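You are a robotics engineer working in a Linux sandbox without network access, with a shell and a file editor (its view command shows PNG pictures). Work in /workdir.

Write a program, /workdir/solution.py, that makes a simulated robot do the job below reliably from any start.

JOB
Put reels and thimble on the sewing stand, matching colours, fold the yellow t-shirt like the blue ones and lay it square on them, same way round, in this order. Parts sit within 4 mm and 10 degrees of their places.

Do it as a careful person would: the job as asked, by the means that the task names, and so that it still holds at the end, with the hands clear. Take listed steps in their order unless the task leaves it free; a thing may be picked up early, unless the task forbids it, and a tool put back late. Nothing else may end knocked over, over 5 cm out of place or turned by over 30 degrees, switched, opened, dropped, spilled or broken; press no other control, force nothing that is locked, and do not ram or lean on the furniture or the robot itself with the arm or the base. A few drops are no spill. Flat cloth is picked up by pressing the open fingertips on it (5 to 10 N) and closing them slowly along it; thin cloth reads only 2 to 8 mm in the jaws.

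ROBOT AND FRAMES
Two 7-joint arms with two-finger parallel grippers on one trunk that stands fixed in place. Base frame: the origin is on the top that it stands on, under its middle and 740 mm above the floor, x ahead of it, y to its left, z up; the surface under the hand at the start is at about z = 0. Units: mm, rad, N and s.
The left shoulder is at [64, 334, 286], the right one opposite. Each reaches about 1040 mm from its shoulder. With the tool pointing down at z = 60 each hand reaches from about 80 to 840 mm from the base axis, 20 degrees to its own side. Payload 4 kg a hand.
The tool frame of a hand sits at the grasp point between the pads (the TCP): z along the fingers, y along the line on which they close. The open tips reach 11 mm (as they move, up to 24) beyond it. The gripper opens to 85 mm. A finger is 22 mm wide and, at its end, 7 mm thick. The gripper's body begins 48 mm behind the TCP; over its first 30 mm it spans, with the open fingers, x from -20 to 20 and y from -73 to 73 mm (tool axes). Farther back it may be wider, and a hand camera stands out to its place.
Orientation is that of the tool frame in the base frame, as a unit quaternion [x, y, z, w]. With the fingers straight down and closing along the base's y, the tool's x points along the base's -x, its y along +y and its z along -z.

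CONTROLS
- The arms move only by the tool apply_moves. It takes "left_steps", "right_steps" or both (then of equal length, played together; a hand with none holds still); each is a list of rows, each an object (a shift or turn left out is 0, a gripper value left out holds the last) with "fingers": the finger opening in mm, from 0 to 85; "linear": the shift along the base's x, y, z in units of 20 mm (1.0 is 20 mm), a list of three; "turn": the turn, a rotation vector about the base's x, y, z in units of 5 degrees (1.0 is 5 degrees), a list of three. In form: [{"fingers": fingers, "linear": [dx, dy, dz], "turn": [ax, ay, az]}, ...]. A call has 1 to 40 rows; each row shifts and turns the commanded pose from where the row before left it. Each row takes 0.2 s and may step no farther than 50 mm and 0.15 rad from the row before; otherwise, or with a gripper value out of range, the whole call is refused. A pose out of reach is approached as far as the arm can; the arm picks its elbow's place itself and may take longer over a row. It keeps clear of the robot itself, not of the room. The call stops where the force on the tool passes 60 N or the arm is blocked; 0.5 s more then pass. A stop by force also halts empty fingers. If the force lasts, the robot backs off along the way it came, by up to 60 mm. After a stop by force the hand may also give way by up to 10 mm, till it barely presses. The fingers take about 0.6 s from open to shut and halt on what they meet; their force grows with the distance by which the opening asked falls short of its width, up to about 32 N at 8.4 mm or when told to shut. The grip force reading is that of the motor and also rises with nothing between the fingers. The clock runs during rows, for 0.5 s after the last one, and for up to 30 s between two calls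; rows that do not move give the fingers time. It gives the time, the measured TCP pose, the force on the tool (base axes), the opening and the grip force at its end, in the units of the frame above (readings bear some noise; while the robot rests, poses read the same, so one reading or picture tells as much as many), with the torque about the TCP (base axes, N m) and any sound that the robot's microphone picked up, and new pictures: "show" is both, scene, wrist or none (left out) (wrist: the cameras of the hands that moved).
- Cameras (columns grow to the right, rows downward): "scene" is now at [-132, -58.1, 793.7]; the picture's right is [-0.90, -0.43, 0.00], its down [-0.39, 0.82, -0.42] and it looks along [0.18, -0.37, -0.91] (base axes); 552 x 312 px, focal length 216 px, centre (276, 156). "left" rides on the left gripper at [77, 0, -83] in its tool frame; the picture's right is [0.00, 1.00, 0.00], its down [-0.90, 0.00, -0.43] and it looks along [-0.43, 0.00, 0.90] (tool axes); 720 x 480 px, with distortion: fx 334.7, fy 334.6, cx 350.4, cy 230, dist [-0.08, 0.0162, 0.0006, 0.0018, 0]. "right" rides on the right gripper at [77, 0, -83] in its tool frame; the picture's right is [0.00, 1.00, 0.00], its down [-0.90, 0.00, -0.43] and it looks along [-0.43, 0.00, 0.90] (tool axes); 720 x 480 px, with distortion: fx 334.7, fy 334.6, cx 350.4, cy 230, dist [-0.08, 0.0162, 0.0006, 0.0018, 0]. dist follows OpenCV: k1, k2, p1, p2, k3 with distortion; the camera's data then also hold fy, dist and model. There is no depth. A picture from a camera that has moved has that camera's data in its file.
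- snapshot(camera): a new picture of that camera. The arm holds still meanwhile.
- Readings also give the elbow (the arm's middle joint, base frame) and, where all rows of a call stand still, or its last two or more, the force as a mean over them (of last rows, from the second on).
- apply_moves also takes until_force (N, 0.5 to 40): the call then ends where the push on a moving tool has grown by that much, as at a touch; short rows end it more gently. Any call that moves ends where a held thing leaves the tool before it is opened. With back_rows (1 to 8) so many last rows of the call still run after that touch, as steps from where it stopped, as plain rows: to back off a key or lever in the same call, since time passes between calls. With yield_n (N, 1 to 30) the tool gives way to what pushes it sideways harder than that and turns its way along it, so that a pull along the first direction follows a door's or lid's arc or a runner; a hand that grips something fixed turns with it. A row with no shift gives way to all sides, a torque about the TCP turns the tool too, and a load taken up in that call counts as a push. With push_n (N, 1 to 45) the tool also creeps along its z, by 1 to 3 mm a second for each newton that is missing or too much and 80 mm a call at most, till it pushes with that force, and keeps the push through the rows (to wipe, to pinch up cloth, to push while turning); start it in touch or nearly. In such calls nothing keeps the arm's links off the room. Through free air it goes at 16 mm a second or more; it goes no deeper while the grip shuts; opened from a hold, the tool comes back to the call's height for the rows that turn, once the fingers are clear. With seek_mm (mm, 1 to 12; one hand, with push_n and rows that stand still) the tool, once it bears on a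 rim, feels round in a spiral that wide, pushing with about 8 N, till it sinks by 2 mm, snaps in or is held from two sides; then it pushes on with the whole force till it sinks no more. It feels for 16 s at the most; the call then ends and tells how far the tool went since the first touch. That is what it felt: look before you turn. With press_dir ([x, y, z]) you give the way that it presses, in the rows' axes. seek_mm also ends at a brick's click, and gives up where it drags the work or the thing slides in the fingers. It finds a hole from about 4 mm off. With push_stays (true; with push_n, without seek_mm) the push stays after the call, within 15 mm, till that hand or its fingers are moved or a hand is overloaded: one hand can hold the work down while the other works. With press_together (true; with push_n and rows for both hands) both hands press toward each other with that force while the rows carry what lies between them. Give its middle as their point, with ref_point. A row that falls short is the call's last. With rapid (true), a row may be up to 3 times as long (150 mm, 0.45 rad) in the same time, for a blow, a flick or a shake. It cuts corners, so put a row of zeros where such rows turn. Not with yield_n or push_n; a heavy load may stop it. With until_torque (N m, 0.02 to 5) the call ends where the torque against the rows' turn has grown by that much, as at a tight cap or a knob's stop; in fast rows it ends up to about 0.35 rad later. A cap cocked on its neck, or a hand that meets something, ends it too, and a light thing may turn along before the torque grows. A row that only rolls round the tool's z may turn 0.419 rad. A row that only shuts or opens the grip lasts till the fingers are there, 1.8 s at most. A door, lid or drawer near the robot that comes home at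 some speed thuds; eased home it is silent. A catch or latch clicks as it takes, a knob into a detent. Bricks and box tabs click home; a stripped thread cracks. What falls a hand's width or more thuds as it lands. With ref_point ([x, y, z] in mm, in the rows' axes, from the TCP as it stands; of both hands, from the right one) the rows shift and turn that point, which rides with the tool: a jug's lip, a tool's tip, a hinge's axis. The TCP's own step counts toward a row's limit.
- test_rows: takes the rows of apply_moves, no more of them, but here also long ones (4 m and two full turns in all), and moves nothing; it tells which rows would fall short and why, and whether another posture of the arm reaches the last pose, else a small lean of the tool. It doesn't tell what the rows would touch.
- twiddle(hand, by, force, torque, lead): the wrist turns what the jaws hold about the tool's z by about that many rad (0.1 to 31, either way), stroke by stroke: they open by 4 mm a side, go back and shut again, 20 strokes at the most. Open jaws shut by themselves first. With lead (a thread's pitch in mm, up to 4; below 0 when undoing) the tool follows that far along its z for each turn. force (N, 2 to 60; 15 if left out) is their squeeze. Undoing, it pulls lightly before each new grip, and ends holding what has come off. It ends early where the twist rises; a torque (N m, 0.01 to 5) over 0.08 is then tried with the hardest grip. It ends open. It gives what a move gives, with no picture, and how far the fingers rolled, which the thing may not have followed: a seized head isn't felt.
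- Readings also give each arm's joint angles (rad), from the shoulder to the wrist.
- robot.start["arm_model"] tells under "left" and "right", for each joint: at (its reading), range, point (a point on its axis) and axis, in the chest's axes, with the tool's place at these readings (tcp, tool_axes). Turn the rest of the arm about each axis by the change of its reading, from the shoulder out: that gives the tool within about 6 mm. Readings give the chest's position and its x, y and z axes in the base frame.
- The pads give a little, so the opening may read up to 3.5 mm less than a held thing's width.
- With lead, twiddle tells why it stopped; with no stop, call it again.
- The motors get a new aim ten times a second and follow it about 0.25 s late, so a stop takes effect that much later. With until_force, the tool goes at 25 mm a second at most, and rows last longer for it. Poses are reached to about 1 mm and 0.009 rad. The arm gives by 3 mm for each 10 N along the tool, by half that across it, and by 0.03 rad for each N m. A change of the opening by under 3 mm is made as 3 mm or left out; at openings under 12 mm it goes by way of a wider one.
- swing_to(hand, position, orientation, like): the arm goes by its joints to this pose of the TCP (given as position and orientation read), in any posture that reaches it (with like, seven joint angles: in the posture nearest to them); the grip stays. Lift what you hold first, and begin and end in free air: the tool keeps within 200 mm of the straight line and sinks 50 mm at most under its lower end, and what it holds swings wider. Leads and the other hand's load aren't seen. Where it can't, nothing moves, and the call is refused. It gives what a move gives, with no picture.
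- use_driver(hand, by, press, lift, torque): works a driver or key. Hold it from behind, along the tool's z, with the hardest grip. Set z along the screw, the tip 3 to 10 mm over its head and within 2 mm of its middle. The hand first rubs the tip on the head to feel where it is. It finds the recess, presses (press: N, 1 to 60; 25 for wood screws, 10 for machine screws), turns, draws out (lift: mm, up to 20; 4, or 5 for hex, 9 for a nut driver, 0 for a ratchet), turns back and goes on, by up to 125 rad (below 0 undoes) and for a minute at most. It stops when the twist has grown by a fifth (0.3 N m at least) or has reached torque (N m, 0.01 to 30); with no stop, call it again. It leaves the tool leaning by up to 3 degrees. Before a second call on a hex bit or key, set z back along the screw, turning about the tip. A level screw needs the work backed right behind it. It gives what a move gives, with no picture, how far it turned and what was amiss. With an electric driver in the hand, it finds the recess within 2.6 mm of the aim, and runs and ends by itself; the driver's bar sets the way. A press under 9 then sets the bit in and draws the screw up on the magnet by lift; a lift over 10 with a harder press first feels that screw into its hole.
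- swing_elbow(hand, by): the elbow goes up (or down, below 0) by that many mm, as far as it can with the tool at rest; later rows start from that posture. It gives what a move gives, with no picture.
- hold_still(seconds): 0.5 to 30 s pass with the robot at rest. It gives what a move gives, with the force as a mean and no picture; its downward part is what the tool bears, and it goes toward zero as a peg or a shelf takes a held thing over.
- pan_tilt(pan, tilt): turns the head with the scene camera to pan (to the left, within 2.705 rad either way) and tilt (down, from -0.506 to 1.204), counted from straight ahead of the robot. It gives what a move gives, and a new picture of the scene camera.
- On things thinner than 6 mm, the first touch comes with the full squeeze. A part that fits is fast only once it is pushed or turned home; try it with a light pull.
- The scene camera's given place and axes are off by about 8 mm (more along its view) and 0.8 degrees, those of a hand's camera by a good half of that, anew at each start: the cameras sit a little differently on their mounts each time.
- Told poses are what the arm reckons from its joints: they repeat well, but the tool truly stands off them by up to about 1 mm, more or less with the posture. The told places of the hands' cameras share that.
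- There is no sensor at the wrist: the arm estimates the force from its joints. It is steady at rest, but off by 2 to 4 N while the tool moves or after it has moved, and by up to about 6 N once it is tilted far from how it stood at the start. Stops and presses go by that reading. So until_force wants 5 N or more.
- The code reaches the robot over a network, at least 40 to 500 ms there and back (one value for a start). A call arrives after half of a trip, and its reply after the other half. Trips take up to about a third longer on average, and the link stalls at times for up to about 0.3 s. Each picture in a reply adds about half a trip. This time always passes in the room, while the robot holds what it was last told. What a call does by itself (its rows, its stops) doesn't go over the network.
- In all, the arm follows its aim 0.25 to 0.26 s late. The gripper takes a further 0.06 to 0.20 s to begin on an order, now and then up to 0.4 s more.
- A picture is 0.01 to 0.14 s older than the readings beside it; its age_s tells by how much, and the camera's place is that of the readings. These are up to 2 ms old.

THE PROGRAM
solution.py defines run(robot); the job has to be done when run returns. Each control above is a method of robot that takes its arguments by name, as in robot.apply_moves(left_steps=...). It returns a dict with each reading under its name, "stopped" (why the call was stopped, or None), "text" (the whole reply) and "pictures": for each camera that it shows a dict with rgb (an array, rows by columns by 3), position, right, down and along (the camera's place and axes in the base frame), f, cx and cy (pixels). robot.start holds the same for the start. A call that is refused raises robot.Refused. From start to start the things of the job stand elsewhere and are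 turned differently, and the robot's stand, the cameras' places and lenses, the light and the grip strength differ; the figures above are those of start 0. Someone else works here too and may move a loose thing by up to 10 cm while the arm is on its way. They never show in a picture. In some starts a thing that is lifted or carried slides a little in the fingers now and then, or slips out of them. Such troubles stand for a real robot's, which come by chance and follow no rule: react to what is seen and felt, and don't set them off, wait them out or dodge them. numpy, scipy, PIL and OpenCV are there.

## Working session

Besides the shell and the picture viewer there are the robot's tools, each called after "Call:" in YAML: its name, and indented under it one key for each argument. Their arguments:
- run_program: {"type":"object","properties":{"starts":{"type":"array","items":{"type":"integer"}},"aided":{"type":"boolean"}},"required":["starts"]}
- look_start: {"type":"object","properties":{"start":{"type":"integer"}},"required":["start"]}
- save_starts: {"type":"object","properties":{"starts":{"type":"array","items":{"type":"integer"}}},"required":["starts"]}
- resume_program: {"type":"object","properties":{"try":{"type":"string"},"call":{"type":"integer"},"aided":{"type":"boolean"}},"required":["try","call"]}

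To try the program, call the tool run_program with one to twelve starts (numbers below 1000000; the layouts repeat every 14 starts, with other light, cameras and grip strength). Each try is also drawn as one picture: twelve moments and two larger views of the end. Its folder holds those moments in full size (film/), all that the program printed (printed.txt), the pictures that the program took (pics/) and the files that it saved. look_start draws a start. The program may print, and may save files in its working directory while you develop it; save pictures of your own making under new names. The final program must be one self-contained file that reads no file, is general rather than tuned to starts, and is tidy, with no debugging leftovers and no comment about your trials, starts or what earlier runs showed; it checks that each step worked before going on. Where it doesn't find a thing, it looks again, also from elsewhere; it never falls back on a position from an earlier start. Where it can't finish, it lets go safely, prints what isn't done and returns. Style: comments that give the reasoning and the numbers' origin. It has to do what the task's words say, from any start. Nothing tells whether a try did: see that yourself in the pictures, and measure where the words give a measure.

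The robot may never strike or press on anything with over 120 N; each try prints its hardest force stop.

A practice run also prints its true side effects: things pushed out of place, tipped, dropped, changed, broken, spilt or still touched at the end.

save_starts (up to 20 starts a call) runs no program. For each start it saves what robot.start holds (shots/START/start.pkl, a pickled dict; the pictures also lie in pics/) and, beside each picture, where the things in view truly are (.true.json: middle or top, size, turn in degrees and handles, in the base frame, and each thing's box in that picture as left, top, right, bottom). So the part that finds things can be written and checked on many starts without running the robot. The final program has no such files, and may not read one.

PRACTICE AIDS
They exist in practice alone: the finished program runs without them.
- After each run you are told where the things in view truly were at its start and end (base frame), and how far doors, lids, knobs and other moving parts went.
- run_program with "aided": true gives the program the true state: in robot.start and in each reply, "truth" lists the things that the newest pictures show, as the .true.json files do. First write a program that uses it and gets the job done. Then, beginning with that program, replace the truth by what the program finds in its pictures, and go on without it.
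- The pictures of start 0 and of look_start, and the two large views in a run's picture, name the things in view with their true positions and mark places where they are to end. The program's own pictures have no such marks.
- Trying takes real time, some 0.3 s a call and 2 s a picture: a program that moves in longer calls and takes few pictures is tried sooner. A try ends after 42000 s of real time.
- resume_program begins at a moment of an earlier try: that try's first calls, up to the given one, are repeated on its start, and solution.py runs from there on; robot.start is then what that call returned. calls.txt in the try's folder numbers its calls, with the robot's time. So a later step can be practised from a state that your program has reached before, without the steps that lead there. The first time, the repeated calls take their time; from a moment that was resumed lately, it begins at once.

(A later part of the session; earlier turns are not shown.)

```bash
cd /workdir && cat src/c_camera.py src/e_scene.py src/z_dev.py
```

```text
# ---------------------------------------------------------------- cameras

# What a pixel shows, as bits so that a test can allow several; 0 is a hidden pixel.
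GREY, DARK, WOOD, BROWN, RED, GREEN, BLUE, YELLOW = (1 << k for k in range(8))
ANY = 255


def kinds(colour):
    """Sorts colours by limits that lie midway between those of the things of the job."""
    red, green, light = np.moveaxis(colour, -1, 0)
    woody = (red > 0.09) & (red + green > 0.24)
    yellow = (green - 1.5 * red > 0.24) & (red > -0.05) & (green > 0.3)  # cloth and brass: less red than wood
    return np.uint8(np.select(
        [green < -0.22, red - green > 0.3, yellow, (red < -0.12) & (green > 0.02),
         woody & (light > -0.25), woody, light < -0.6],
        [BLUE, RED, YELLOW, GREEN, WOOD, BROWN, DARK], GREY))


def sample(image, uv):
    """Bilinear samples of a picture at an array of (column, row) pairs."""
    grid = np.float32(uv).reshape(len(uv), -1, 2)
    values = cv2.remap(image, grid, None, cv2.INTER_LINEAR, borderMode=cv2.BORDER_REPLICATE)
    return values.reshape(uv.shape[:-1] + image.shape[2:])


def outline(corners, spacing, closed=True):
    """Evenly spread points along a polygon, and the direction of the edge at each."""
    corners = np.asarray(corners, float)
    points, directions = [], []
    for a, b in zip(corners, np.roll(corners, -1, 0) if closed else corners[1:]):
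        count = max(int(round(norm(b - a) / spacing)), 1)
        points += [a + (b - a) * (k + 0.5) / count for k in range(count)]
        directions += [unit(b - a)] * count
    return np.array(points), np.array(directions)


class View:
    """A picture with its camera's pose and lens."""

    def __init__(self, picture):
        self.rgb = np.float32(picture["rgb"])
        self.eye = vec(*picture["position"])
        self.R = Rot.from_matrix(np.array([picture[k] for k in ("right", "down", "along")]).T).as_matrix()
        self.focal = vec(picture["f"], picture.get("fy", picture["f"]))
        self.centre = vec(picture["cx"], picture["cy"])
        self.dist = vec(*picture.get("dist", [0] * 5))
        # Colours are kept as log(R/G), log(G/B) and log brightness, each taken
        # against the picture's grey parts: that removes colour cast and exposure.
        logs = np.log(cv2.GaussianBlur(self.rgb, (0, 0), 0.8) + 4)
        self.colour = np.dstack([logs[..., 0] - logs[..., 1], logs[..., 1] - logs[..., 2], logs.max(2)])
        some = self.colour[::4, ::4].reshape(-1, 3)
        grey = some[(np.abs(some[:, :2]).max(1) < 0.25) & (some[:, 2] > np.percentile(some[:, 2], 30))]
        self.colour -= np.median(grey, 0) if len(grey) > 200 else np.float32([0, 0, 4.9])
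        self.kinds = np.pad(kinds(self.colour)[3:-3, 3:-3], 3)

    def corrected(self, fix):
        """The same picture from a camera that is shifted by fix[:3] and turned by fix[3:] in its own axes."""
        view = copy(self)
        view.eye = self.eye + self.R @ fix[:3]
        view.R = self.R @ Rot.from_rotvec(fix[3:]).as_matrix()
        return view

    def _bend(self, xy):
        k1, k2, p1, p2, k3 = self.dist
        x, y = xy[..., 0], xy[..., 1]
        r = np.minimum(x * x + y * y, 4)  # the polynomial only holds inside the picture
        radial = r * (k1 + r * (k2 + r * k3))
        return np.stack([x * radial + 2 * p1 * x * y + p2 * (r + 2 * x * x),
                         y * radial + 2 * p2 * x * y + p1 * (r + 2 * y * y)], -1)

    def project(self, points):
        local = (points - self.eye) @ self.R
        xy = np.clip(local[..., :2] / np.maximum(local[..., 2:], 1e-3), -8, 8)
        return (xy + self._bend(xy)) * self.focal + self.centre

    def rays(self, uv):
        xy = bent = (np.asarray(uv, float) - self.centre) / self.focal
        for _ in range(6):
            xy = bent - self._bend(xy)
        return unit(np.concatenate([xy, np.ones_like(xy[..., :1])], -1) @ self.R.T)

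    def ground(self, uv, z=0.0):
        """The points at height z that these pixels show."""
        rays = self.rays(uv)
        return self.eye + rays * (z - self.eye[2]) / np.minimum(rays[..., 2:], -0.05)

    def shows(self, uv):
        """The kind of each pixel."""
        height, width = self.kinds.shape
        return self.kinds[np.clip(np.int32(uv[..., 1] + 0.5), 0, height - 1),
                          np.clip(np.int32(uv[..., 0] + 0.5), 0, width - 1)]

    def cover(self, corners):
        """Hides what lies behind a convex thing."""
        ahead = corners[(corners - self.eye) @ self.R[:, 2] > 5]
        if len(ahead) > 2:
            cv2.fillConvexPoly(self.kinds, cv2.convexHull(np.int32(self.project(ahead))), 0)

    def hide(self, centres, radii):
        """Hides what lies behind a chain of balls."""
        depth = (centres - self.eye) @ self.R[:, 2]
        ring = np.array([toward(a) for a in np.arange(0, 6.2, 0.5)])
        for k in range(len(centres) - 1):
            if depth[k:k + 2].min() > 40:
                rims = [c + r * ring @ tool_axes(c - self.eye, self.R[:, 0]).T
                        for c, r in zip(centres[k:k + 2], radii[k:k + 2])]
                self.cover(np.vstack(rims))


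# A hand camera is off by about 4.5 mm and 0.45 degrees (data sheet).
MOUNT_ERROR = vec(4.5, 4.5, 6, 0.008, 0.008, 0.008)
# Edges of one wide-open finger in the tool frame, each running so that the lighter
# side is on the same hand.  The finger is 22 mm wide and 7 mm thick, stands
# 42.5 mm off the axis and ends 11 mm beyond the TCP.  The first three edges frame
# its light flank beside 2 mm of rubber; the others are the rubber's outline.
PAD_EDGES = (((10.3, 49.8, -0.6), (10.3, 49.8, -24.6)), ((10.3, 49, -25.6), (10.3, 45, -25.6)),
             ((10.3, 44.55, -24.6), (10.3, 44.55, 7.4)),
             ((6.3, 42.5, 10.4), (-6.7, 42.5, 10.4)), ((-11, 42.7, 4.4), (-11, 42.7, -24.6)))


def mount_fix(view, light, tcp, R):
    """How a hand camera truly sits, from where the dark pads are in `light`, its mean log picture."""
    share = np.linspace(0, 1, 10)[:, None]
    edges = np.array([vec(*a) + share * (vec(*b) - a) for a, b in PAD_EDGES])
    pads = [tcp + (edges * (1, side, 1)) @ R.T for side in (1, -1)]
    fix = np.zeros(6)
    for span, step in ((42, 1.0), (4, 0.25), (1.5, 0.125)):
        shifts = np.mgrid[-span:span + step:step, -span:span + step:step].reshape(2, -1).T[:, None]
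        found = []
        for side, pad in zip((1, -1), pads):
            uv = view.corrected(fix).project(pad)
            outward = (side * unit(np.gradient(uv, axis=1))[..., ::-1] * (-1, 1)).reshape(-1, 2)
            spots = uv.reshape(-1, 2) + shifts
            contrast = sample(light, spots + 1.2 * outward) - sample(light, spots - 1.2 * outward)
            best = (contrast / np.sqrt(np.abs(contrast) + 0.05)).sum(1).argmax()
            found.append(spots[best].mean(0))

        def misfit(x):
            shown = [view.corrected(x * MOUNT_ERROR).project(pad).mean((0, 1)) for pad in pads]
            return np.append((np.array(shown) - found) / 0.4, x)

        fix = least_squares(misfit, fix / MOUNT_ERROR).x * MOUNT_ERROR
    return fix


class Eyes:
    """Takes pictures, corrects the hand cameras' poses and masks the robot itself."""

    def __init__(self, body):
        self.body = body
        self.lights = {h: [] for h in HANDS}
        self.fix = {h: np.zeros(6) for h in HANDS}
        self.leaflet = np.zeros((0, 3))
        for hand in HANDS:
            self.view(hand, body.state["pictures"][hand])

    def look(self, camera):
        return self.view(camera, self.body.call("snapshot", camera=camera)["pictures"][camera])

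    def view(self, camera, picture):
        body, view = self.body, View(picture)
        if camera in HANDS:
            tcp, R, half = body.position(camera), body.axes(camera), body.opening(camera) / 2
            if half > 42 and len(self.lights[camera]) < 6:
                # In the mean of several pictures the background blurs and the pads stay sharp.
                self.lights[camera].append(view.colour[..., 2])
                self.fix[camera] = mount_fix(view, np.mean(self.lights[camera], 0), tcp, R)
            view = view.corrected(self.fix[camera])
            for side in (1, -1):
                finger = np.array([(0, half + 4, finger_reach(2 * half) - 6), (0, half + 7, -22),
                                   (0, half + 10, -40), (0, 50, -70), (0, 0, -75)])
                view.hide(tcp + (finger * (1, side, 1)) @ R.T, (13, 15, 20, 30, 36))
            view.kinds[430:] = 0
        for hand, arm in body.arm.items():
            balls = body.balls(hand)
            chain = [0, 3, 6] if hand == camera else [0, 3, 6, 8, 12, 15, 13, 14, 16, 17]
            view.hide(np.vstack([at(arm.shoulder, 30), arm.shoulder, balls[chain]]),
                      np.append((50, 55), arm.radius[chain] + 12))
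        view.hide(np.array([(25, 0, 40), (20, 0, 110), (0, 0, 200), (0, 0, 450), (0, 0, 650)]), (62, 58, 34, 34, 34))
        view.cover(self.leaflet)
        return view


class Plan:
    """A view from straight above, put together from pictures, of what lies at one height."""

    def __init__(self, views, middle, half, cell=2.0, z=4.0):
        self.cell, self.z = cell, z
        self.corner = middle[:2] - half
        counts = np.int_(2 * np.broadcast_to(half, 2) / cell)
        self.points = self.world(np.mgrid[:counts[0], :counts[1]].T)
        self.colour = np.zeros(self.points.shape, np.float32)
        best = np.zeros(self.points.shape[:2])
        for view in views:
            uv = view.project(self.points)
            sharpness = view.focal[0] * (view.eye[2] - z) ** 2 / norm(self.points - view.eye) ** 3
            sharpness *= view.shows(uv) > 0
            self.colour[sharpness > best] = sample(view.colour, uv)[sharpness > best]
            best = np.maximum(best, sharpness)
        self.kinds = kinds(self.colour) * (best > 0)

    def world(self, cells):
        xy = self.corner + self.cell * np.asarray(cells, float)
        return np.concatenate([xy, np.full_like(xy[..., :1], self.z)], -1)

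    def cells(self, points):
        return (points[..., :2] - self.corner) / self.cell

    def patch(self, mask):
        """The largest connected part of a mask, without holes."""
        labels, count = ndimage.label(ndimage.binary_opening(mask))
        if not count:
            return labels > 0
        return ndimage.binary_fill_holes(labels == np.bincount(labels[labels > 0]).argmax())

    def contour(self, mask):
        found = cv2.findContours(np.uint8(mask), cv2.RETR_EXTERNAL, cv2.CHAIN_APPROX_NONE)[0]
        return self.world(max(found, key=len)[:, 0])


# ---------------------------------------------------------------- the survey

DOWN = tool_axes(-UP, X)
CAMERA = vec(77, 0, -83)    # a hand camera's place in its tool frame


def leaning(yaw, lean=0.0):
    """Fingers down with the camera toward `yaw`; a lean swings the fingers to the camera's side and lifts it."""
    return turn(UP, yaw) @ turn(Y, -lean) @ DOWN


class Scene:
    """The robot with what it knows of the top and the larger things on it."""

    def __init__(self, robot):
        self.body = Body(robot)
        self.eyes = Eyes(self.body)
        self.table = None

    def explore(self):
        """Finds the top with the head alone, so that the hands know where they may go to look closer."""
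        room = self.body.room
        sweep = [self.eyes.view("scene", self.body.call("pan_tilt", pan=pan, tilt=1.15)["pictures"]["scene"])
                 for pan in (-1.1, 1.1, 0)]
        self.table = Table(sweep)
        room.low, room.high = self.table.walls
        views = self.survey()
        self.table = Table(sweep + views)
        room.low, room.high = self.table.walls
        leaflet = find_leaflet(sweep + views, self.table)
        if leaflet is not None:
            # Its print shows a stand and reels, so it is masked in every picture.
            self.eyes.leaflet = placed(LEAFLET_BULK, leaflet)
            rows = ((25, 30, 75), (75, 35, 170), (150, 50, 270))  # from the foot: distance, radius, height
            room.things["leaflet"] = [(*placed((along, back, 0), leaflet)[:2], radius, height)
                                      for back, radius, height in rows for along in range(-180, 181, 45)]
            for view in views:
                view.cover(self.eyes.leaflet)
        self.note_cloth(views)
        return views

    def survey(self, variant=0):
        """Pictures of the whole top from four places along it; each variant looks from other sides."""
        (_, right), (front, left) = self.table.edges
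        x = np.clip(front - 110, 330, 400) - (0, 50, 50, -60)[variant % 4]
        stations = np.linspace(left - 190, right + 190, 4)
        views = []
        for ys in (stations[1::2], stations[::2]):
            yaw = (0, 1.1, -1.1, 0)[variant % 4]
            lean = 0.45 - np.arctan2(x + CAMERA[0] - self.table.middle[0], 500) if yaw == 0 else 0.15
            reply = self.body.move({h: Key(vec(x, y, 420), leaning(yaw, lean), 85) for h, y in zip(HANDS, ys)},
                                   show="wrist")
            views += [self.eyes.view(h, reply["pictures"][h]) for h in HANDS]
        return views

    def note_cloth(self, views):
        """Tells the planner where the shirts lie."""
        plan = Plan(views, self.table.middle, np.ptp(self.table.edges, axis=0) / 2, cell=6.0, z=20.0)
        for name, kind, height in (("pile", BLUE, 45), ("shirt", YELLOW, 65)):
            patch = plan.patch(plan.kinds == kind)
            if patch.any():
                rim = plan.contour(patch)[::4]
                self.body.room.things[name] = [(*(p + 12 * unit(rim.mean(0) - p))[:2], 15, height) for p in rim]

    def open_spot(self, hand, near):
        """A place on the bare top, in easy reach of a hand and not far from a point."""
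        spots = self.table.spots(20)
        free = np.minimum(self.body.room.gap(spots), self.table.inside(spots) + 30)
        stretch = np.abs(norm(spots - at(self.body.arm[hand].shoulder)) - 420)
        return spots[np.argmin(0.3 * stretch + 0.05 * norm(spots - near) - np.minimum(free, 110))]

    def look_from(self, hand, *keys):
        return self.eyes.view(hand, self.body.travel(hand, *keys, show="wrist")["pictures"][hand])


# ================= development only
import os, time, json, builtins, pickle, traceback
np.set_printoptions(precision=1, suppress=True, linewidth=160)
_LOG = []
def log(*a):
    if not os.path.exists('.link'): return builtins.print(*a)
    if not _LOG: _LOG.append(open('log.txt', 'w'))
    builtins.print(*a, file=_LOG[0], flush=True)
T0 = time.time(); LIMIT = [1e9]
class TimeUp(BaseException): pass
class Spy:
    def __init__(s, robot):
        s._r = robot; s.start = robot.start; s.Refused = robot.Refused; s.n = 0; s.k = 0; s.truth = {}; s.t = robot.start.get('time_s', 0); s.tag = ''; s.st = {}
        if 'left_position' not in s.start: s.start = dict(s.start, **{k: v for k, v in robot.hold_still(seconds=0.5).items() if k != 'pictures'})
        if 'arm_model' not in s.start: s.start = dict(s.start, arm_model=ARM_MODEL)
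        s.note(s.start); globals()['SPY'] = s
    def note(s, r):
        s.st.update({k: v for k, v in r.items() if k.startswith(('left_', 'right_', 'head'))})
        for t in r.get('truth', []):
            if t['name'] == 'folded blue t-shirt' and t['centre'][2] < 20: continue
            s.truth[t['name']] = t
    def shirt(s):
        t = s.truth.get('yellow t-shirt')
        if t: log('   SHIRT', np.int_(t['own_corners']).tolist(), np.int_(t['neck']).tolist(), t['lies_open'], t['top_z'])
        return t
    def __getattr__(s, name):
        def f(**kw):
            t = time.time(); s.n += 1
            if t - T0 > LIMIT[0]: raise TimeUp()
            try: r = getattr(s._r, name)(**kw)
            except s.Refused as e:
                log(f'#{s.n} {name} REFUSED', e); raise
            s.note(r); who = [f.name for f in traceback.extract_stack()[:-1] if f.name not in ('call', 'play', 'move', 'shift', 'grip', 'snap', 'travel', 'look', '<listcomp>', '<dictcomp>', '<lambda>')][-1]
            hs = [h for h in HANDS if h + '_steps' in kw or kw.get('hand') == h]
            extra = [l[:170] for l in r['text'].split('\n') if not l.startswith(('time_s', 'left_', 'right_', 'chest', 'head', 'taken', 'stopped')) and 'joints allow' not in l]
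            if 'time_s' in r:
                n = len(kw.get(hs[0] + '_steps', [])) if hs else ''
                log(f"#{s.n} {who}{'' if name == 'apply_moves' else ':' + name} {n} t{r['time_s']:.0f} +{r['time_s'] - s.t:.1f} r{time.time() - t:.0f}",
                    *[f"{h[0]}:{np.round(r[h + '_position']).astype(int).tolist()} w{r[h + '_grip_width']} F{r[h + '_ft_force']} q{np.round(r[h + '_joint angles'], 1).tolist()}".replace(', ', ',') for h in hs],
                    (r['stopped'] or '').replace('the force on the tool changed by as much as was asked', 'TOUCH').split('; the commanded')[0][:150], extra or '')
                s.t = r['time_s']
            for cam, pic in r['pictures'].items():
                s.k += 1; nm = f'v{s.k:03d}_{cam}_{s.tag or who}'
                cv2.imwrite(nm + '.png', pic['rgb'][..., ::-1]); log(f'#{s.n} pic', nm)
                json.dump(dict(cam={k: (v.tolist() if hasattr(v, 'tolist') else v) for k, v in pic.items() if k != 'rgb'}, truth=s.truth, call=s.n, st=s.st, **({'fix': {h: EYES.fix[h].tolist() for h in HANDS}} if 'EYES' in globals() else {})), open(nm + '.json', 'w'))
            return r
        return f
ARM_MODEL = {'left': {'at': [0.83671, 0.64839, 0.11659, 0.72867, -0.07138, 1.76732, 2.38377], 'range': [[-3.05433, 3.05433], [-2.19911, 2.19911], [-3.05433, 3.05433], [0.03491, 2.53073], [-3.05433, 3.05433], [-2.04204, 2.04204], [-3.05433, 3.05433]], 'point': [[60.0, 330.0, -128.3], [64.0, 333.6, 0.0], [153.8, 243.5, 167.7], [234.6, 144.5, 335.0], [378.8, -0.6, 375.2], [454.2, -72.2, 395.9], [454.1, -72.3, 228.4]], 'axis': [[0.0, 0.0, -1.0], [0.7425, 0.6699, 0.0], [0.4045, -0.4484, 0.7971], [0.6754, 0.7341, 0.0702], [0.7124, -0.6741, 0.1952], [0.6872, 0.7264, 0.0002], [0.0001, 0.0002, -1.0]], 'slides': [False, False, False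, False, False, False, False], 'tcp': [454.1, -72.2, 86.4], 'tool_axes': [[-1.0, -0.0001, -0.0001], [-0.0001, 1.0, 0.0002], [0.0001, 0.0002, -1.0]]}, 'right': {'at': [-1.35577, 0.4105, 0.31556, 1.40848, -0.12531, 1.34355, -1.46398], 'range': [[-3.05433, 3.05433], [-2.19911, 2.19911], [-3.05433, 3.05433], [0.03491, 2.53073], [-3.05433, 3.05433], [-2.04204, 2.04204], [-3.05433, 3.05433]], 'point': [[60.0, -330.0, -128.3], [54.7, -331.1, 0.0], [66.4, -414.5, 192.9], [90.6, -497.0, 385.1], [75.7, -699.4, 337.1], [65.1, -802.1, 313.2], [64.9, -801.9, 145.7]], 'axis': [[0.0, 0.0, 1.0], [0.977, 0.2133, 0.0], [-0.0851, 0.3899, -0.9169], [0.9895, -0.0752, -0.1238], [0.1019, 0.9688, 0.2261], [0.9946, -0.1041, -0.0022], [0.0021, -0.001, 1.0]], 'slides': [False, False, False, False, False, False, False], 'tcp': [64.6, -801.8, 3.7], 'tool_axes': [[-1.0, -0.0025, 0.0021], [-0.0025, 1.0, 0.001], [-0.0021, 0.001, -1.0]]}}
```

```bash
cd /workdir && cat src/d_find.py
```

```text
# ---------------------------------------------------------------- finding things

def share(views, points, allowed):
    """Which share of each set of points has an allowed kind, over the pictures that show them."""
    hits = seen = 0
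    for view in views:
        kind = view.shows(view.project(points))
        hits, seen = hits + (kind & allowed > 0), seen + (kind > 0)
    return ((hits + 0.004) / (seen + 0.01)).mean(-1)  # a hidden point counts 0.4


def edge_strength(view, curves, in_hand=False):
    """Mean contrast across the edges of each trial; `curves` is trials by edges by points by 3."""
    uv = view.project(curves)
    across = unit(np.gradient(uv, axis=-2))[..., ::-1] * (-1.2, 1.2)
    step = norm(sample(view.colour, uv + across) - sample(view.colour, uv - across))
    return np.where(view.shows(uv) | in_hand, step / (step + 0.4), 0.15).mean((-1, -2))


CLEAR_EDGES = 0.36  # between a part that is there (0.45 and more) and chance edges (0.3 at most)


def peaks(poses, scores, least, apart):
    """The best poses that score enough and lie apart."""
    found = []
    for k in np.argsort(-scores)[:np.count_nonzero(scores > least)]:
        if all(norm(poses[k, :2] - pose[:2]) > apart for pose in found):
            found.append(poses[k])
    return found


def nearest_views(views, point, count=1):
    """The pictures that show most of a spot's surroundings, from nearest."""
    return sorted(views, key=lambda v: norm(v.eye - point) / v.focal[0] / share([v], point + ring(20), ANY) ** 3)[:count]


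class Table:
    """The grey top inside its wooden rim, and how far the room is open beyond it."""

    RIM = 25.0

    def __init__(self, views):
        plan = Plan(views, vec(60, 0), 1400, cell=7.0, z=0.0)
        middle = len(plan.kinds) // 2
        woody = ndimage.binary_dilation(plan.kinds & (WOOD | BROWN))
        self.edges, self.walls = np.zeros((2, 2)), np.zeros((2, 2))
        band = slice(middle - 50, middle + 50)  # the robot's own width is sure to be on the top
        for axis, (wood, seen) in enumerate(((woody, plan.kinds > 0), (woody.T, plan.kinds.T > 0))):
            lines, ends = (wood & seen)[band].sum(0) / (seen[band].sum(0) + 1), []
            for end, way in enumerate((-1, 1)):
                outward = lines[middle::way]
                edge = np.argmax(outward >= min(0.65, outward.max()))
                # Where the floorboards show well beyond the rim, no wall can be nearer.
                floor = plan.cell * np.argmin(np.append(ndimage.maximum_filter1d(outward[edge:], 3) > 0.35, False))
                self.edges[end, axis] = plan.points[middle, middle, axis] + way * (edge + 0.5) * plan.cell
                self.walls[end, axis] = self.edges[end, axis] + way * (floor if floor > 130 else 2 * self.RIM)
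                ends.append(middle + way * edge)
            band = slice(*ends)
        self.middle = at(self.edges.mean(0))

    def inside(self, points):
        """How far within the rim points are."""
        return np.minimum(points[..., :2] - self.edges[0], self.edges[1] - points[..., :2]).min(-1)

    def spots(self, spacing, yaws=(0,), near=None, radius=160):
        """Poses to try: all over the top, or about a point."""
        low, high = self.edges + vec(-self.RIM, self.RIM)[:, None]
        if near is not None:
            low, high = np.maximum(low, near[:2] - radius), np.minimum(high, near[:2] + radius)
        return combinations(*(np.arange(a, b, spacing) for a, b in zip(low, high)), yaws)


def on_leaflet(*spots):
    """The leaflet is an A3 sheet that leans back by 27 degrees; spots count from the middle of its foot."""
    return np.array([(along, 0.45 * up, 0.89 * up) for along, up in spots])


LEAFLET_PICTURES = on_leaflet((-135, 50), (-98, 30), (-60, 50), (65, 68), (100, 35), (135, 68), (-160, 172), (-110, 172))
LEAFLET_PAPER = on_leaflet((-185, 40), (-175, 110), (-15, 30), (20, 30), (0, 110), (175, 30), (180, 110),
                           (-175, 235), (-67, 225), (68, 225), (100, 283))
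LEAFLET_BULK = np.vstack([on_leaflet((-215, 0), (215, 0), (-215, 305), (215, 305)), [(-215, 195, 0), (215, 195, 0)]])


def find_leaflet(views, table):
    """Where the leaflet stands, from its dark pictures on blank paper, or None."""
    def score(poses):
        return (share(views, placed(LEAFLET_PICTURES, poses), BROWN | DARK | RED | GREEN)
                * share(views, placed(LEAFLET_PAPER, poses), GREY)
                * (table.inside(placed(LEAFLET_BULK, poses)).min(-1) > -60))

    poses = table.spots(28, np.arange(0, 6.28, 0.2))
    facing = norm(placed(-Y, poses) - table.middle) < norm(placed(Y, poses) - table.middle)
    poses = poses[facing]
    fits = [climb(score, pose, (30, 30, 0.2)) for pose in poses[np.argsort(-score(poses))[:8]]]
    pose, value = max(fits, key=lambda fit: fit[1])
    return pose if value > 0.5 else None


PILE_HEIGHT = 42.0                                  # two folded shirts
THREADS = {"red": RED, "green": GREEN, "blue": BLUE, "white": GREY}
DECK, PIN_TOP, POST_TOP = 16.0, 53.0, 62.0          # heights on the stand
STAND_RADIUS, SEAT_RADIUS = 63.6, 18.0
SEATS = ring(43.0, DECK, 4)
STAND_EDGES = np.concatenate([SEATS[:, None] + ring(SEAT_RADIUS, 0, 24), ring(STAND_RADIUS, DECK, 48).reshape(2, 24, 3)])

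Stand = namedtuple("Stand", "middle seats")


def find_stand(views, table, near=None):
    """The stand's middle and its seats by colour, or None."""
    deck = np.vstack([ring(20, DECK, 8), ring(59, DECK, 16)])
    poses = table.spots(7, near=near)
    scores = (share(views, placed(deck, poses), BROWN | WOOD)
              - share(views, placed(ring(82, 6, 16), poses), BROWN | WOOD))
    if scores.max() < 0.35:
        return None
    pose = poses[scores.argmax()]
    view, = nearest_views(views, at(pose))
    poses = pose + combinations(np.arange(-12, 13, 3), np.arange(-12, 13, 3), np.arange(0, 1.57, 0.07))
    inside, around = ((SEATS[:, None] + ring(SEAT_RADIUS + d)).reshape(-1, 3) for d in (-2.5, 2.5))
    scores = share([view], placed(around, poses), BROWN | WOOD) - share([view], placed(inside, poses), BROWN | WOOD)
    pose = climb(lambda p: edge_strength(view, placed(STAND_EDGES, p)), poses[scores.argmax()], (2.5, 2.5, 0.05))[0]
    seats = placed(SEATS, pose)
    fits = np.array([share([view], seats[:, None] + ring(SEAT_RADIUS - 2.5, 0, 24), k) for k in THREADS.values()])
    order = linear_sum_assignment(-fits)[1]
    if np.sort(fits[range(4), order])[1] < 0.2:  # reels hide half of a seat; three colours settle the fourth
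        return None
    return Stand(at(pose, DECK), dict(zip(THREADS, seats[order])))


def stand_again(view, stand):
    """The stand as a close picture shows it, partly hidden by the hand, or None if it has left its place."""
    seats = np.array(list(stand.seats.values())) - at(stand.middle)
    edges = placed(STAND_EDGES, (0, 0, bearing(seats[0])))
    pose = climb(lambda p: edge_strength(view, placed(edges, p)), at(stand.middle), (3, 3, 0.03))[0]
    inside, around = (view.shows(view.project(placed(ring(STAND_RADIUS + d, z, 48), pose)))
                      for d, z in ((-1.5, DECK), (10, DECK / 2)))
    rim = [np.count_nonzero(kind & (BROWN | WOOD)) / (np.count_nonzero(kind) + 1) for kind in (inside, around)]
    if rim[0] - rim[1] < 0.4:
        return None
    return Stand(at(pose, DECK), dict(zip(stand.seats, placed(seats, pose))))


REEL_RADIUS, REEL_HEIGHT, THREAD_RADIUS, HOLE_RADIUS = 14.1, 38.0, 12.0, 3.1
THIMBLE_RADIUS, THIMBLE_HEIGHT, ROUNDING = 9.6, 23.0, 4.3

# A reel, named by its colour, or the thimble; the thimble's axis points to its dome.
Part = namedtuple("Part", "name centre axis")


def size(name):
    """Width and height of a part."""
    return (2 * THIMBLE_RADIUS, THIMBLE_HEIGHT) if name == "thimble" else (2 * REEL_RADIUS, REEL_HEIGHT)


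def extent(part, direction):
    return size(part.name)[int(abs(part.axis @ direction) > 0.7)]


def facing(view, centres, axes):
    """For each pose of a round part: the direction to its front as the camera sees it, to its side, and its axis."""
    side = unit(np.cross(axes, view.eye - centres))
    return np.stack([np.cross(side, axes), side, axes + 0 * side], -2)


def part_edges(view, name, centres, axes, sweep=1.45):
    """The edges that a part shows in each of several like poses, `sweep` rad to either side of its front."""
    look = np.mean((unit(view.eye - centres) * axes).sum(1))
    half = np.array([toward(a) for a in np.linspace(-sweep, sweep, 14)])
    if name == "thimble":
        # The top is a flat ring with a rounded shoulder; its outline is the ring's, grown by the rounding.
        outward = np.outer(half[:, 0], (-look, 0, np.sqrt(1 - look ** 2))) + np.outer(half[:, 1], Y)
        top, foot = (THIMBLE_HEIGHT / 2 - ROUNDING) * UP, -THIMBLE_HEIGHT / 2 * UP
        edges = [top + (THIMBLE_RADIUS - ROUNDING) * unit(outward * (1, 1, 0)) + ROUNDING * outward,
                 foot + np.sign(look) * THIMBLE_RADIUS * half]
        edges += [s * THIMBLE_RADIUS * Y + np.linspace(foot, top, 14) for s in (1, -1)]
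    else:
        end = np.sign(look) * REEL_HEIGHT / 2 * UP
        edges = [s * r * half + end for s in (1, -1) for r in (REEL_RADIUS, HOLE_RADIUS)]
        edges += [REEL_RADIUS * half - end, REEL_RADIUS * half + 0.84 * end, THREAD_RADIUS * half - 0.84 * end]
        edges += [s * THREAD_RADIUS * Y + np.linspace(-0.5 * end, 0.2 * end, 14) for s in (1, -1)]
    edges = edges if sweep > 1 else edges[:-2]
    return centres[:, None, None] + np.array(edges) @ facing(view, centres, axes)[:, None]


def thread_colour(view, part):
    """The colour of a reel's thread, or None where the flange hides too much of it."""
    look = part.axis @ unit(view.eye - part.centre)
    front = np.array([THREAD_RADIUS * toward(a) + z * UP for a in (-0.5, 0, 0.5) for z in (-9, -5, -1, 3)])
    points = part.centre + front @ facing(view, part.centre, np.sign(look) * part.axis)
    shares = {name: share([view], points, kind | DARK * (kind == GREY)) for name, kind in THREADS.items()}
    shares["white"] -= 0.35  # shade and blur make any thread look greyer than it is
    name = max(shares, key=shares.get)
    return name if shares[name] > 0.4 and abs(look) < 0.94 else None


def in_cloth(view, point):
    """Brass has the shirt's colour, but the thimble's patch is under 600 square mm."""
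    labels = ndimage.label(view.kinds == YELLOW)[0]
    label = sample(np.float32(labels), np.round(view.project(point + ring(4)))).max()
    return np.count_nonzero(labels == label) * (norm(view.eye - point) / view.focal[0]) ** 2 > 1800


def part_again(view, part):
    """The part where a picture shows it, within some 8 mm of where it was, or None."""
    centre, strength = climb(lambda c: edge_strength(view, part_edges(view, part.name, c, part.axis[None])),
                             part.centre, (5, 5, 0))
    return part._replace(centre=centre) if strength > CLEAR_EDGES else None


def upright_parts(views, table, near=None):
    """The reels and the thimble that stand on the top."""
    poses, found = table.spots(4, near=near), []
    for name, kind, z, inner, outer, height in (("reel", WOOD | BROWN, REEL_HEIGHT, 9, 20, REEL_HEIGHT),
                                                ("thimble", YELLOW, 12, 5, 24, THIMBLE_HEIGHT)):
        likely = poses[share(views, placed([(inner, 0, z)], poses), kind) > 0.45]
        scores = (share(views, placed(ring(inner, z), likely), kind)
                  - 1.3 * share(views, placed(ring(outer, z, 16), likely), kind | WOOD))
        for pose in peaks(likely, scores, 0.45, 24):
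            for view in nearest_views(views, at(pose, z), 2):
                part = part_again(view, Part(name, at(pose, height / 2), UP))
                if part and (name == "reel" or not in_cloth(view, part.centre)):
                    found.append(part._replace(name=thread_colour(view, part) or name) if name == "reel" else part)
                    break
    return found


def part_colours(view, name, centres, axis):
    """How well the colours at and around each of these places fit a part with this axis."""
    width, height = size(name)
    look = np.mean(unit(view.eye - centres) @ axis)
    front = np.array([toward(a) for a in (-0.9, -0.3, 0.3, 0.9)])

    def found(points, kind):
        return share([view], centres[:, None] + np.vstack(points) @ facing(view, centres, np.sign(look) * axis), kind)

    beside = [(0, side * (width / 2 + 5), z * height) for side in (1, -1) for z in (-0.45, 0, 0.45)]
    if name == "thimble":
        return found([6 * front + z * UP for z in (-8, 0, 8)], YELLOW) * (1 - found(beside, YELLOW))
    thread = found([THREAD_RADIUS * front + z * UP for z in (-10, -3, 4)], THREADS[name] | DARK * (name == "white"))
    flanges = found([13 * front + z * UP for z in (-17.5, 17.5)] + [ring(9, height / 2, 8)], WOOD)
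    return thread * flanges * (1 - found(beside, WOOD))


def likely_poses(views, table, stand, name, near=None):
    """Poses (x, y, z, yaw, pitch) in which a part may have come to rest, and how well the colours fit each."""
    width, height = size(name)
    trials, scores = [np.zeros((0, 5))], [np.zeros(0)]
    for floor in (0, DECK, 25, PILE_HEIGHT):
        spots = table.spots(3.5, near=near, radius=250) + (floor + width / 2) * UP
        on_stand = norm(spots[:, :2] - stand.middle[:2]) < STAND_RADIUS
        spots = spots[(on_stand == (floor == DECK)) & (table.inside(spots) > 0)]
        if len(spots):
            kind = YELLOW if name == "thimble" else WOOD
            about = spots[:, None] + ring(0.4 * height, 0, 20)
            spots = spots[np.any([view.shows(view.project(about)) & kind for view in views], (0, 2))]
        # The template depends on the direction of view, so it is made anew for each square of 100 mm.
        squares = np.unique(spots // 100, axis=0, return_inverse=True)[1].ravel()
        for centres in (spots[squares == k] for k in np.unique(squares)):
            best = nearest_views(views, centres.mean(0), 2)
            for yaw, pitch in [(0, np.pi / 2)] + [(yaw, 0) for yaw in np.arange(12) * np.pi / 12]:
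                middles = centres + (pitch > 0) * (height - width) / 2 * UP
                trials.append(np.column_stack([middles, np.tile((yaw, pitch), (len(middles), 1))]))
                scores.append(np.mean([part_colours(v, name, middles, pointing(yaw, pitch)) for v in best], 0))
    return np.vstack(trials), np.hstack(scores)


def stray_part(views, table, stand, name, near):
    """A part in any pose on the top, the stand or the shirts, from close pictures of two sides; or None."""
    def edges(poses):
        axes = pointing(poses[:, 3], poses[:, 4])
        return np.mean([edge_strength(v, part_edges(v, name, poses[:, :3], axes)) for v in views], 0)

    poses, scores = likely_poses(views, table, stand, name, near)
    best, most = None, 0.33
    for peak in peaks(poses, scores, 0.15, 20)[:5]:
        about = np.flatnonzero(norm(poses[:, :2] - peak[:2]) < 12)
        about = about[np.argsort(-scores[about])]
        for k in about[np.sort(np.unique(poses[about, 2:], axis=0, return_index=True)[1])][:26]:
            if scores[k] > 0.6 * scores[about[0]]:
                pose, strength = climb(edges, poses[k], (3, 3, 3 * (poses[k, 2] > 36), 0.13 * (poses[k, 4] == 0), 0))
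                part = Part(name, pose[:3], pointing(*pose[3:]))
                if strength > most and (not in_cloth(views[0], part.centre) if name == "thimble"
                                        else name in [thread_colour(v, part) for v in views]):
                    best, most = part, strength
    return best
```

```bash
cd /workdir && cat src/f_parts.py exp/r2.py
```

```text
# ---------------------------------------------------------------- reels and thimble

YAWS = np.arange(16) * np.pi / 8
LEANS = (0, -0.2, 0.2, -0.35, 0.4, 0.55, 0.7)   # close to its own foot an arm can only come in leaning
# A quarter turn that starts at this lean keeps both camera and wrist 30 mm over the top.
TIPPING_LEAN = -0.6
CARRY = POST_TOP + 22               # height of a carried part's foot; it may slide 20 mm in the fingers


def grip_reach(height, lean):
    """How far beyond the TCP a part's middle sits when the 22 mm wide fingertips stay 2.5 mm over its foot."""
    return finger_reach(25) - (height / 2 - 2.5 - 11 * np.sin(abs(lean))) / np.cos(lean)


def viewpoint(spot, R, angle, distance, fingers=None):
    """The hand's place from which its camera sees a spot this far off the fingers' direction."""
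    return Key(spot - R @ (CAMERA + distance * vec(-np.sin(angle), 0, np.cos(angle))), R, fingers)


def cheapest(options):
    return min(options, key=lambda option: option[0])


def grip_cost(body, hand, key):
    """How awkward a grip is for the arm, and for the open fingers between other things."""
    q, cost = body.posture(hand, key, rounds=6)
    pads = key.p + np.outer((0.5, -0.5), (key.fingers + 8) * key.R[:, 1])
    return cost + 0.01 * q[6] ** 2 + 0.005 * (np.maximum(22 - body.room.gap(pads), 0) ** 2).sum()


def best_yaw(body, hand, centre, lean, reach, fingers):
    """The cost of the easiest way round to hold a round part at a place, and that grip."""
    keys = [Key(centre, leaning(yaw, lean), fingers, EXACT, reach) for yaw in YAWS]
    return cheapest((grip_cost(body, hand, key), key) for key in keys)


def held_pose(view, R, part):
    """Where a part sits in the fingers, which let it slide and swing only in their own plane."""
    def poses(trials):
        return (part.centre + trials[:, :1] * R[:, 0] + trials[:, 1:2] * R[:, 2],
                Rot.from_rotvec(trials[:, 2:] * R[:, 1]).apply(part.axis))

    def score(trials):
        doubt = 0.012 if part.name == "thimble" else 0.002  # the gleam on brass has edges of its own
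        return (edge_strength(view, part_edges(view, part.name, *poses(trials), 0.9), True)
                - doubt * np.minimum(norm(trials * (1, 1, 30)), 12))

    trials = combinations(np.arange(-8, 8.1, 0.7), np.arange(-4, 18.1, 0.7), np.arange(-0.36, 0.37, 0.06))
    best = climb(score, trials[score(trials).argmax()], (1, 1, 0.07))[0]
    return Part(part.name, *(a[0] for a in poses(best[None])))


class Sewing:
    """Puts each reel on the pin of its colour, then the thimble on the post."""

    def __init__(self, scene, views):
        self.scene, self.body, self.table = scene, scene.body, scene.table
        self.stand = find_stand(views, self.table)
        self.glimpsed = [p.centre for p in upright_parts(views, self.table)]
        self.parts, self.lost = {}, {}
        self.hand = self.origin = self.width = None

    # ---- knowing where things are

    def name_parts(self):
        """The survey shows the reels from above and to 1 cm; their threads need a closer look from aside."""
        def off_stand(point):
            return norm(at(point - self.stand.middle)) > STAND_RADIUS + 8

        while self.glimpsed:
            spot = self.glimpsed.pop()
            if off_stand(spot) and all(norm(p.centre - spot) > 18 for p in self.parts.values()):
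                found = upright_parts([self.look_at(spot, 0.5, 290)], self.table, spot)
                self.parts.update((p.name, p) for p in found if p.name != "reel" and off_stand(p.centre))

    def note_room(self, wanted=None):
        things = [(*p.centre[:2], size(p.name)[0] / 2, size(p.name)[1]) for p in self.parts.values() if p.name != wanted]
        things += [(*seat[:2], REEL_RADIUS, DECK + REEL_HEIGHT) for seat in self.stand.seats.values()]
        things += [(*self.stand.middle[:2], r, z) for r, z in ((STAND_RADIUS, DECK), (THIMBLE_RADIUS, POST_TOP + 5))]
        self.body.room.things["sewing"] = things

    def goal(self, name):
        """The middle of a part in its place; the thimble hangs on the post 6 mm under the post's top."""
        if name == "thimble":
            return at(self.stand.middle, POST_TOP - 6)
        return self.stand.seats[name] + REEL_HEIGHT / 2 * UP

    def look_at(self, spot, slant, distance, sides=YAWS):
        """A picture of a spot, `slant` rad off the vertical, from as near to one of some sides as an arm can."""
        options = []
        for hand in sorted(HANDS, key=lambda h: norm(self.body.arm[h].shoulder - spot)):
            if not options or cheapest(options)[0] > 0.6:
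                for yaw in sides[0] + YAWS[::2]:
                    for R, angle in ((leaning(yaw, 0.45 - slant), 0.45), (leaning(yaw + np.pi, 0.15 + slant), 0.15)):
                        key = viewpoint(spot, R, angle, distance, 85)
                        cost = grip_cost(self.body, hand, key) + 0.5 * np.abs(wrap(yaw - vec(*sides))).min() ** 2
                        options.append((cost + 0.02 * norm(turn_between(self.body.axes(hand), R)), hand, key))
        _, hand, key = cheapest(options)
        self.body.make_way(hand, [key])
        return self.scene.look_from(hand, key)

    def missing(self, variant):
        """Finds the stand anew and gives the parts that are not in their places on it."""
        self.stand = self.stand or find_stand(self.scene.survey(variant), self.table)
        if self.stand:
            view = self.look_at(self.stand.middle, 0.22, 260)
            self.stand = find_stand([view], self.table, self.stand.middle) or stand_again(view, self.stand)
        if not self.stand:
            raise Trouble("the stand is not to be seen")
        self.note_room()
        names = []
        for name in (*THREADS, "thimble"):
            part = part_again(view, Part(name, self.goal(name), UP))
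            top, kind = (ring(6, 9), YELLOW) if name == "thimble" else (ring(9, REEL_HEIGHT / 2), WOOD | BROWN)
            if not part or norm(part.centre - self.goal(name)) > 4 or share([view], part.centre + top, kind) < 0.7:
                names.append(name)
        return names

    def search(self, name, variant):
        """Finds a part anew in whatever pose it lies: about where it was lost, else anywhere on the top."""
        def spots():
            if name in self.lost:
                yield self.lost.pop(name)
            yield from peaks(*likely_poses(self.scene.survey(variant), self.table, self.stand, name), 0.12, 150)[:3]

        for spot in spots():
            for _ in range(2):  # far off the middle of the pictures the pose is too rough
                views = [self.look_at(at(spot, 15), 0.5, 280)]
                views.append(self.look_at(at(spot, 15), 0.5, 280, bearing(views[0].eye - spot[:3]) + vec(2, -2)))
                part = stray_part(views, self.table, self.stand, name, spot)
                if not part or norm(part.centre[:2] - spot[:2]) < 90:
                    break
                spot = part.centre
            if part:
                return self.way_round(part) if name == "thimble" else part
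        raise Trouble(f"the {name} part is not to be seen")

    def way_round(self, thimble):
        """Points the thimble's axis to its dome: the other end shows its dark inside."""
        def light(end):
            spot = thimble.centre + THIMBLE_HEIGHT / 2 * end
            view = self.look_at(spot, 0.2, 200) if end[2] > 0.7 else self.look_at(spot, 0.75, 220, [bearing(end)])
            disc = spot + np.vstack([ring(2), ring(5)]) @ facing(view, spot, end)
            return np.median(sample(view.colour, view.project(disc))[:, 2])

        # From above, the dome is at least as bright as the top, and the inside half as bright at most.
        other = np.log(0.7) if thimble.axis[2] > 0.7 else light(-thimble.axis)
        return thimble._replace(axis=thimble.axis * np.sign(light(thimble.axis) - other))

    # ---- handling

    def holding(self):
        return abs(self.body.opening(self.hand) + 2 - self.width) < 4  # the pads give by about 2 mm

    def pick(self, part, take):
        """Takes a part up after a last look from just above; gives it as it sits in the tool frame."""
        body, hand = self.body, self.hand
        view = self.scene.look_from(hand, take._replace(p=take.p + 70 * UP), take._replace(p=take.p + 45 * UP))
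        seen = part_again(view, part)
        if not seen or (part.name in THREADS and thread_colour(view, seen) not in (None, part.name)):
            raise Trouble(f"the {part.name} part is not where it was")
        way = seen.centre - body.position(hand, take.reach)
        body.shift({hand: at(way)})
        body.shift({hand: way[2] * UP}, step=5, until_force=10)
        self.width, R = extent(part, take.R[:, 1]), body.axes(hand)
        if norm(body.position(hand, take.reach) - seen.centre) > 5:
            raise Trouble("the fingers met something on their way down")
        body.grip([hand], self.width - 10)
        if not self.holding():
            raise Trouble(f"the {part.name} part is not in the fingers")
        held = Part(part.name, (seen.centre - body.position(hand)) @ R * (1, 0, 1), part.axis @ R)
        self.origin = Key(body.position(hand), R, take.fingers, EXACT)
        body.shift({hand: (CARRY + extent(part, UP) / 2 - seen.centre[2]) * UP}, step=30)
        return held

    def set_down(self, put):
        body, hand = self.body, self.hand
        over = put._replace(fingers=None)
        body.travel(hand, over._replace(p=put.p + CARRY * UP), over._replace(p=put.p + 22 * UP))
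        body.shift({hand: (put.p - body.position(hand, put.reach))[2] * UP}, step=4, until_force=7)
        self.let_go(put.fingers)

    def let_go(self, opening):
        body, hand = self.body, self.hand
        body.grip([hand], *np.minimum((body.opening(hand) + 5, opening), 85))
        self.origin = None
        body.shift({hand: max(140 - body.position(hand)[2], 1) * UP}, step=25)

    def tip(self, part):
        """Turns a fallen part toward upright by a quarter; from a cramped place it is only moved into the open."""
        body, plans = self.body, []
        for hand in HANDS:
            for quarter, yaw in enumerate(bearing(part.axis) + YAWS[::4]):
                turns = part.axis[2] < -0.7 or quarter == 0 or (quarter == 2 and part.name in THREADS)
                for lean in LEANS + (TIPPING_LEAN,) * int(turns):
                    R = leaning(yaw, lean)
                    take = Key(part.centre, R, extent(part, R[:, 1]) + 14, EXACT, grip_reach(extent(part, UP), lean))
                    plans.append((grip_cost(body, hand, take) + (lean >= 0) * (1 + lean), hand, lean, quarter, take))
        _, self.hand, lean, quarter, take = cheapest(plans)
        spot = self.scene.open_spot(self.hand, part.centre)
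        if lean == TIPPING_LEAN:
            height = sum(size(part.name)) - extent(part, UP)
            take = take._replace(reach=max(take.reach, grip_reach(height, lean + np.pi / 2)))
            put = best_yaw(body, self.hand, at(spot, height / 2), lean + np.pi / 2, take.reach, take.fingers)[1]
        else:
            put = best_yaw(body, self.hand, at(spot, extent(part, UP) / 2), TIPPING_LEAN, take.reach, take.fingers)[1]
            put = put._replace(R=leaning(bearing(put.R[:, 0]) + quarter * np.pi / 2, lean))
        body.make_way(self.hand, [take, put])
        self.pick(part, take)
        self.set_down(put)

    def seat(self, part):
        """Takes an upright part to its place."""
        body, (width, height), plans = self.body, size(part.name), []
        for lean in LEANS:
            for hand in sorted(HANDS, key=lambda h: norm(body.arm[h].shoulder - self.stand.middle)):
                if not plans or cheapest(plans)[0] > 0.25 + 3 * lean ** 2:
                    cost, take = best_yaw(body, hand, part.centre, lean, grip_reach(height, lean), width + 22)
                    more, put = best_yaw(body, hand, self.goal(part.name), lean, take.reach, width + 12)
                    plans.append((cost + more + 3 * lean ** 2, hand, take, put))
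        _, self.hand, take, put = cheapest(plans)
        body.make_way(self.hand, [take, put])
        held = self.pick(part, take)
        body.travel(self.hand, put._replace(p=at(put.p, CARRY + height / 2), fingers=None))
        for _ in range(4):
            held, home = self.insert(held)
            if home:
                return self.let_go(put.fingers)
            body.shift({self.hand: 15 * UP})
        raise Trouble(f"the {part.name} part does not go onto its place")

    def insert(self, held):
        """One go from just over the place.  Part and stand are measured in one picture, so its errors cancel."""
        body, hand, name = self.body, self.hand, held.name
        view, tcp, R = self.scene.eyes.look(hand), body.position(hand), body.axes(hand)
        (width, height), top = size(name), POST_TOP if name == "thimble" else PIN_TOP
        part = held_pose(view, R, Part(name, tcp + R @ held.centre, R @ held.axis))
        held = Part(name, (part.centre - tcp) @ R, part.axis @ R)
        if not self.holding() or (name in THREADS and thread_colour(view, part) not in (None, name)):
            raise Trouble(f"the fingers do not hold the {name} part")
        view.cover(part.centre + np.vstack([ring(width / 2 + 1, z) for z in (-height / 2, height)]))
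        stand = stand_again(view, self.stand)
        if not stand:
            raise Trouble("the stand is not where it was")
        self.stand, depth = stand, top + height / 2 - self.goal(name)[2]

        def way():
            return self.goal(name) - body.position(hand) - body.axes(hand) @ held.centre

        R = Rot.from_rotvec(np.cross(part.axis, UP)).as_matrix() @ R
        body.move({hand: Key(self.goal(name) + (depth + 5) * UP - R @ held.centre, R, None, EXACT)}, step=15)
        body.shift({hand: at(way())})
        body.shift({hand: (way()[2] - 1) * UP}, step=4, until_force=7)
        log('   DOWN', way())
        if -way()[2] > depth / 2 and self.holding():
            body.play({hand: [{}] * 2}, push_n=9, seek_mm=4, press_dir=[0, 0, -1])
            log('   SEEK', way())
        return held, -way()[2] < depth / 2  # from half way on it can only slide home

    def fetch(self, name, variant):
        """One step for a part: onto the stand if it is upright, else toward upright.  Tells whether it is on."""
        self.note_room(name)
        part = self.parts.pop(name, None) or self.search(name, variant)
        if part.axis[2] > 0.7 and norm(part.centre - self.goal(name)) < 4:
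            return True
        try:
            (self.seat if part.axis[2] > 0.7 else self.tip)(part)
        except Trouble:
            if self.origin and self.holding():
                self.body.unjam()
                self.set_down(self.origin)
            else:
                self.let_go(self.body.opening(self.hand) + 5)
            raise
        finally:
            self.lost[name] = self.body.position(self.hand)
        return part.axis[2] > 0.7

    def run(self):
        """Gives the parts that are not in their places at the end."""
        names, doubt, checked = [*THREADS, "thimble"], self.stand is None, False
        tries = dict.fromkeys(names, 0)
        for step in range(24):
            try:
                self.body.unjam()
                if doubt:
                    names, doubt, checked = self.missing(step), False, True
                self.name_parts()
                name = next((name for name in names if tries[name] < 7), None)
                if not name and checked:
                    break
                doubt, checked = not name, False
                if name:
                    tries[name] += 1
                    if self.fetch(name, tries[name]):
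                        names.remove(name)
            except Trouble as trouble:
                log('   TROUBLE', trouble)
                doubt = True
        return names

def true(name):
    t = SPY.truth['brass thimble' if name == 'thimble' else 'sewing stand' if name == 'stand' else name + ' thread reel']; return vec(*t['centre']), t
def run(robot):
    global EYES
    sc = Scene(Spy(robot)); b = sc.body; EYES = sc.eyes
    n = int(os.getcwd().split('start')[-1]) // 14
    sw = Sewing(sc, sc.explore()); pick = sw.pick; search = sw.search; drops = {0: [], 1: ['thimble'], 2: ['red'], 3: ['thimble']}[min(n, 3)]
    def pick2(part, take):
        held = pick(part, take); h = sw.hand
        if part.name in drops:
            drops.remove(part.name)
            if n == 2: b.travel(h, Key(at(sw.stand.middle + (25, 25, 0), 105), b.axes(h)))
            b.move({h: Key(b.position(h), turn(take.R[:, 1], -0.3) @ b.axes(h))}); b.grip([h], 60); raise Trouble('test drop')
        return held
    flips = [1] * (n == 3)
    def search2(name, variant):
        p = search(name, variant); c, t = true(name); log('   FOUND', name, c, p.centre - c, p.axis, t['yaw'], t['tilt'])
        if flips and name == 'thimble' and p.axis[2] < .5 and abs(p.axis[2]) < .5: flips.pop(); p = p._replace(axis=-p.axis)
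        return p
    sw.pick = pick2; sw.search = search2
    LIMIT[0] = 600
    try: left = sw.run()
    except TimeUp: left = 'TIMEUP'
    c, t = true('stand')
    ang = {'green': 45, 'blue': 135, 'red': 225, 'white': 315}
    print('t', round(SPY.t), round(time.time() - T0), 'left', left, [(round(norm(at(true(k)[0] - c) - (43 * toward(np.radians(t['yaw'] + ang[k])) if k in ang else 0))), round(true(k)[0][2]), true(k)[1]['tilt']) for k in (*THREADS, 'thimble')])
```

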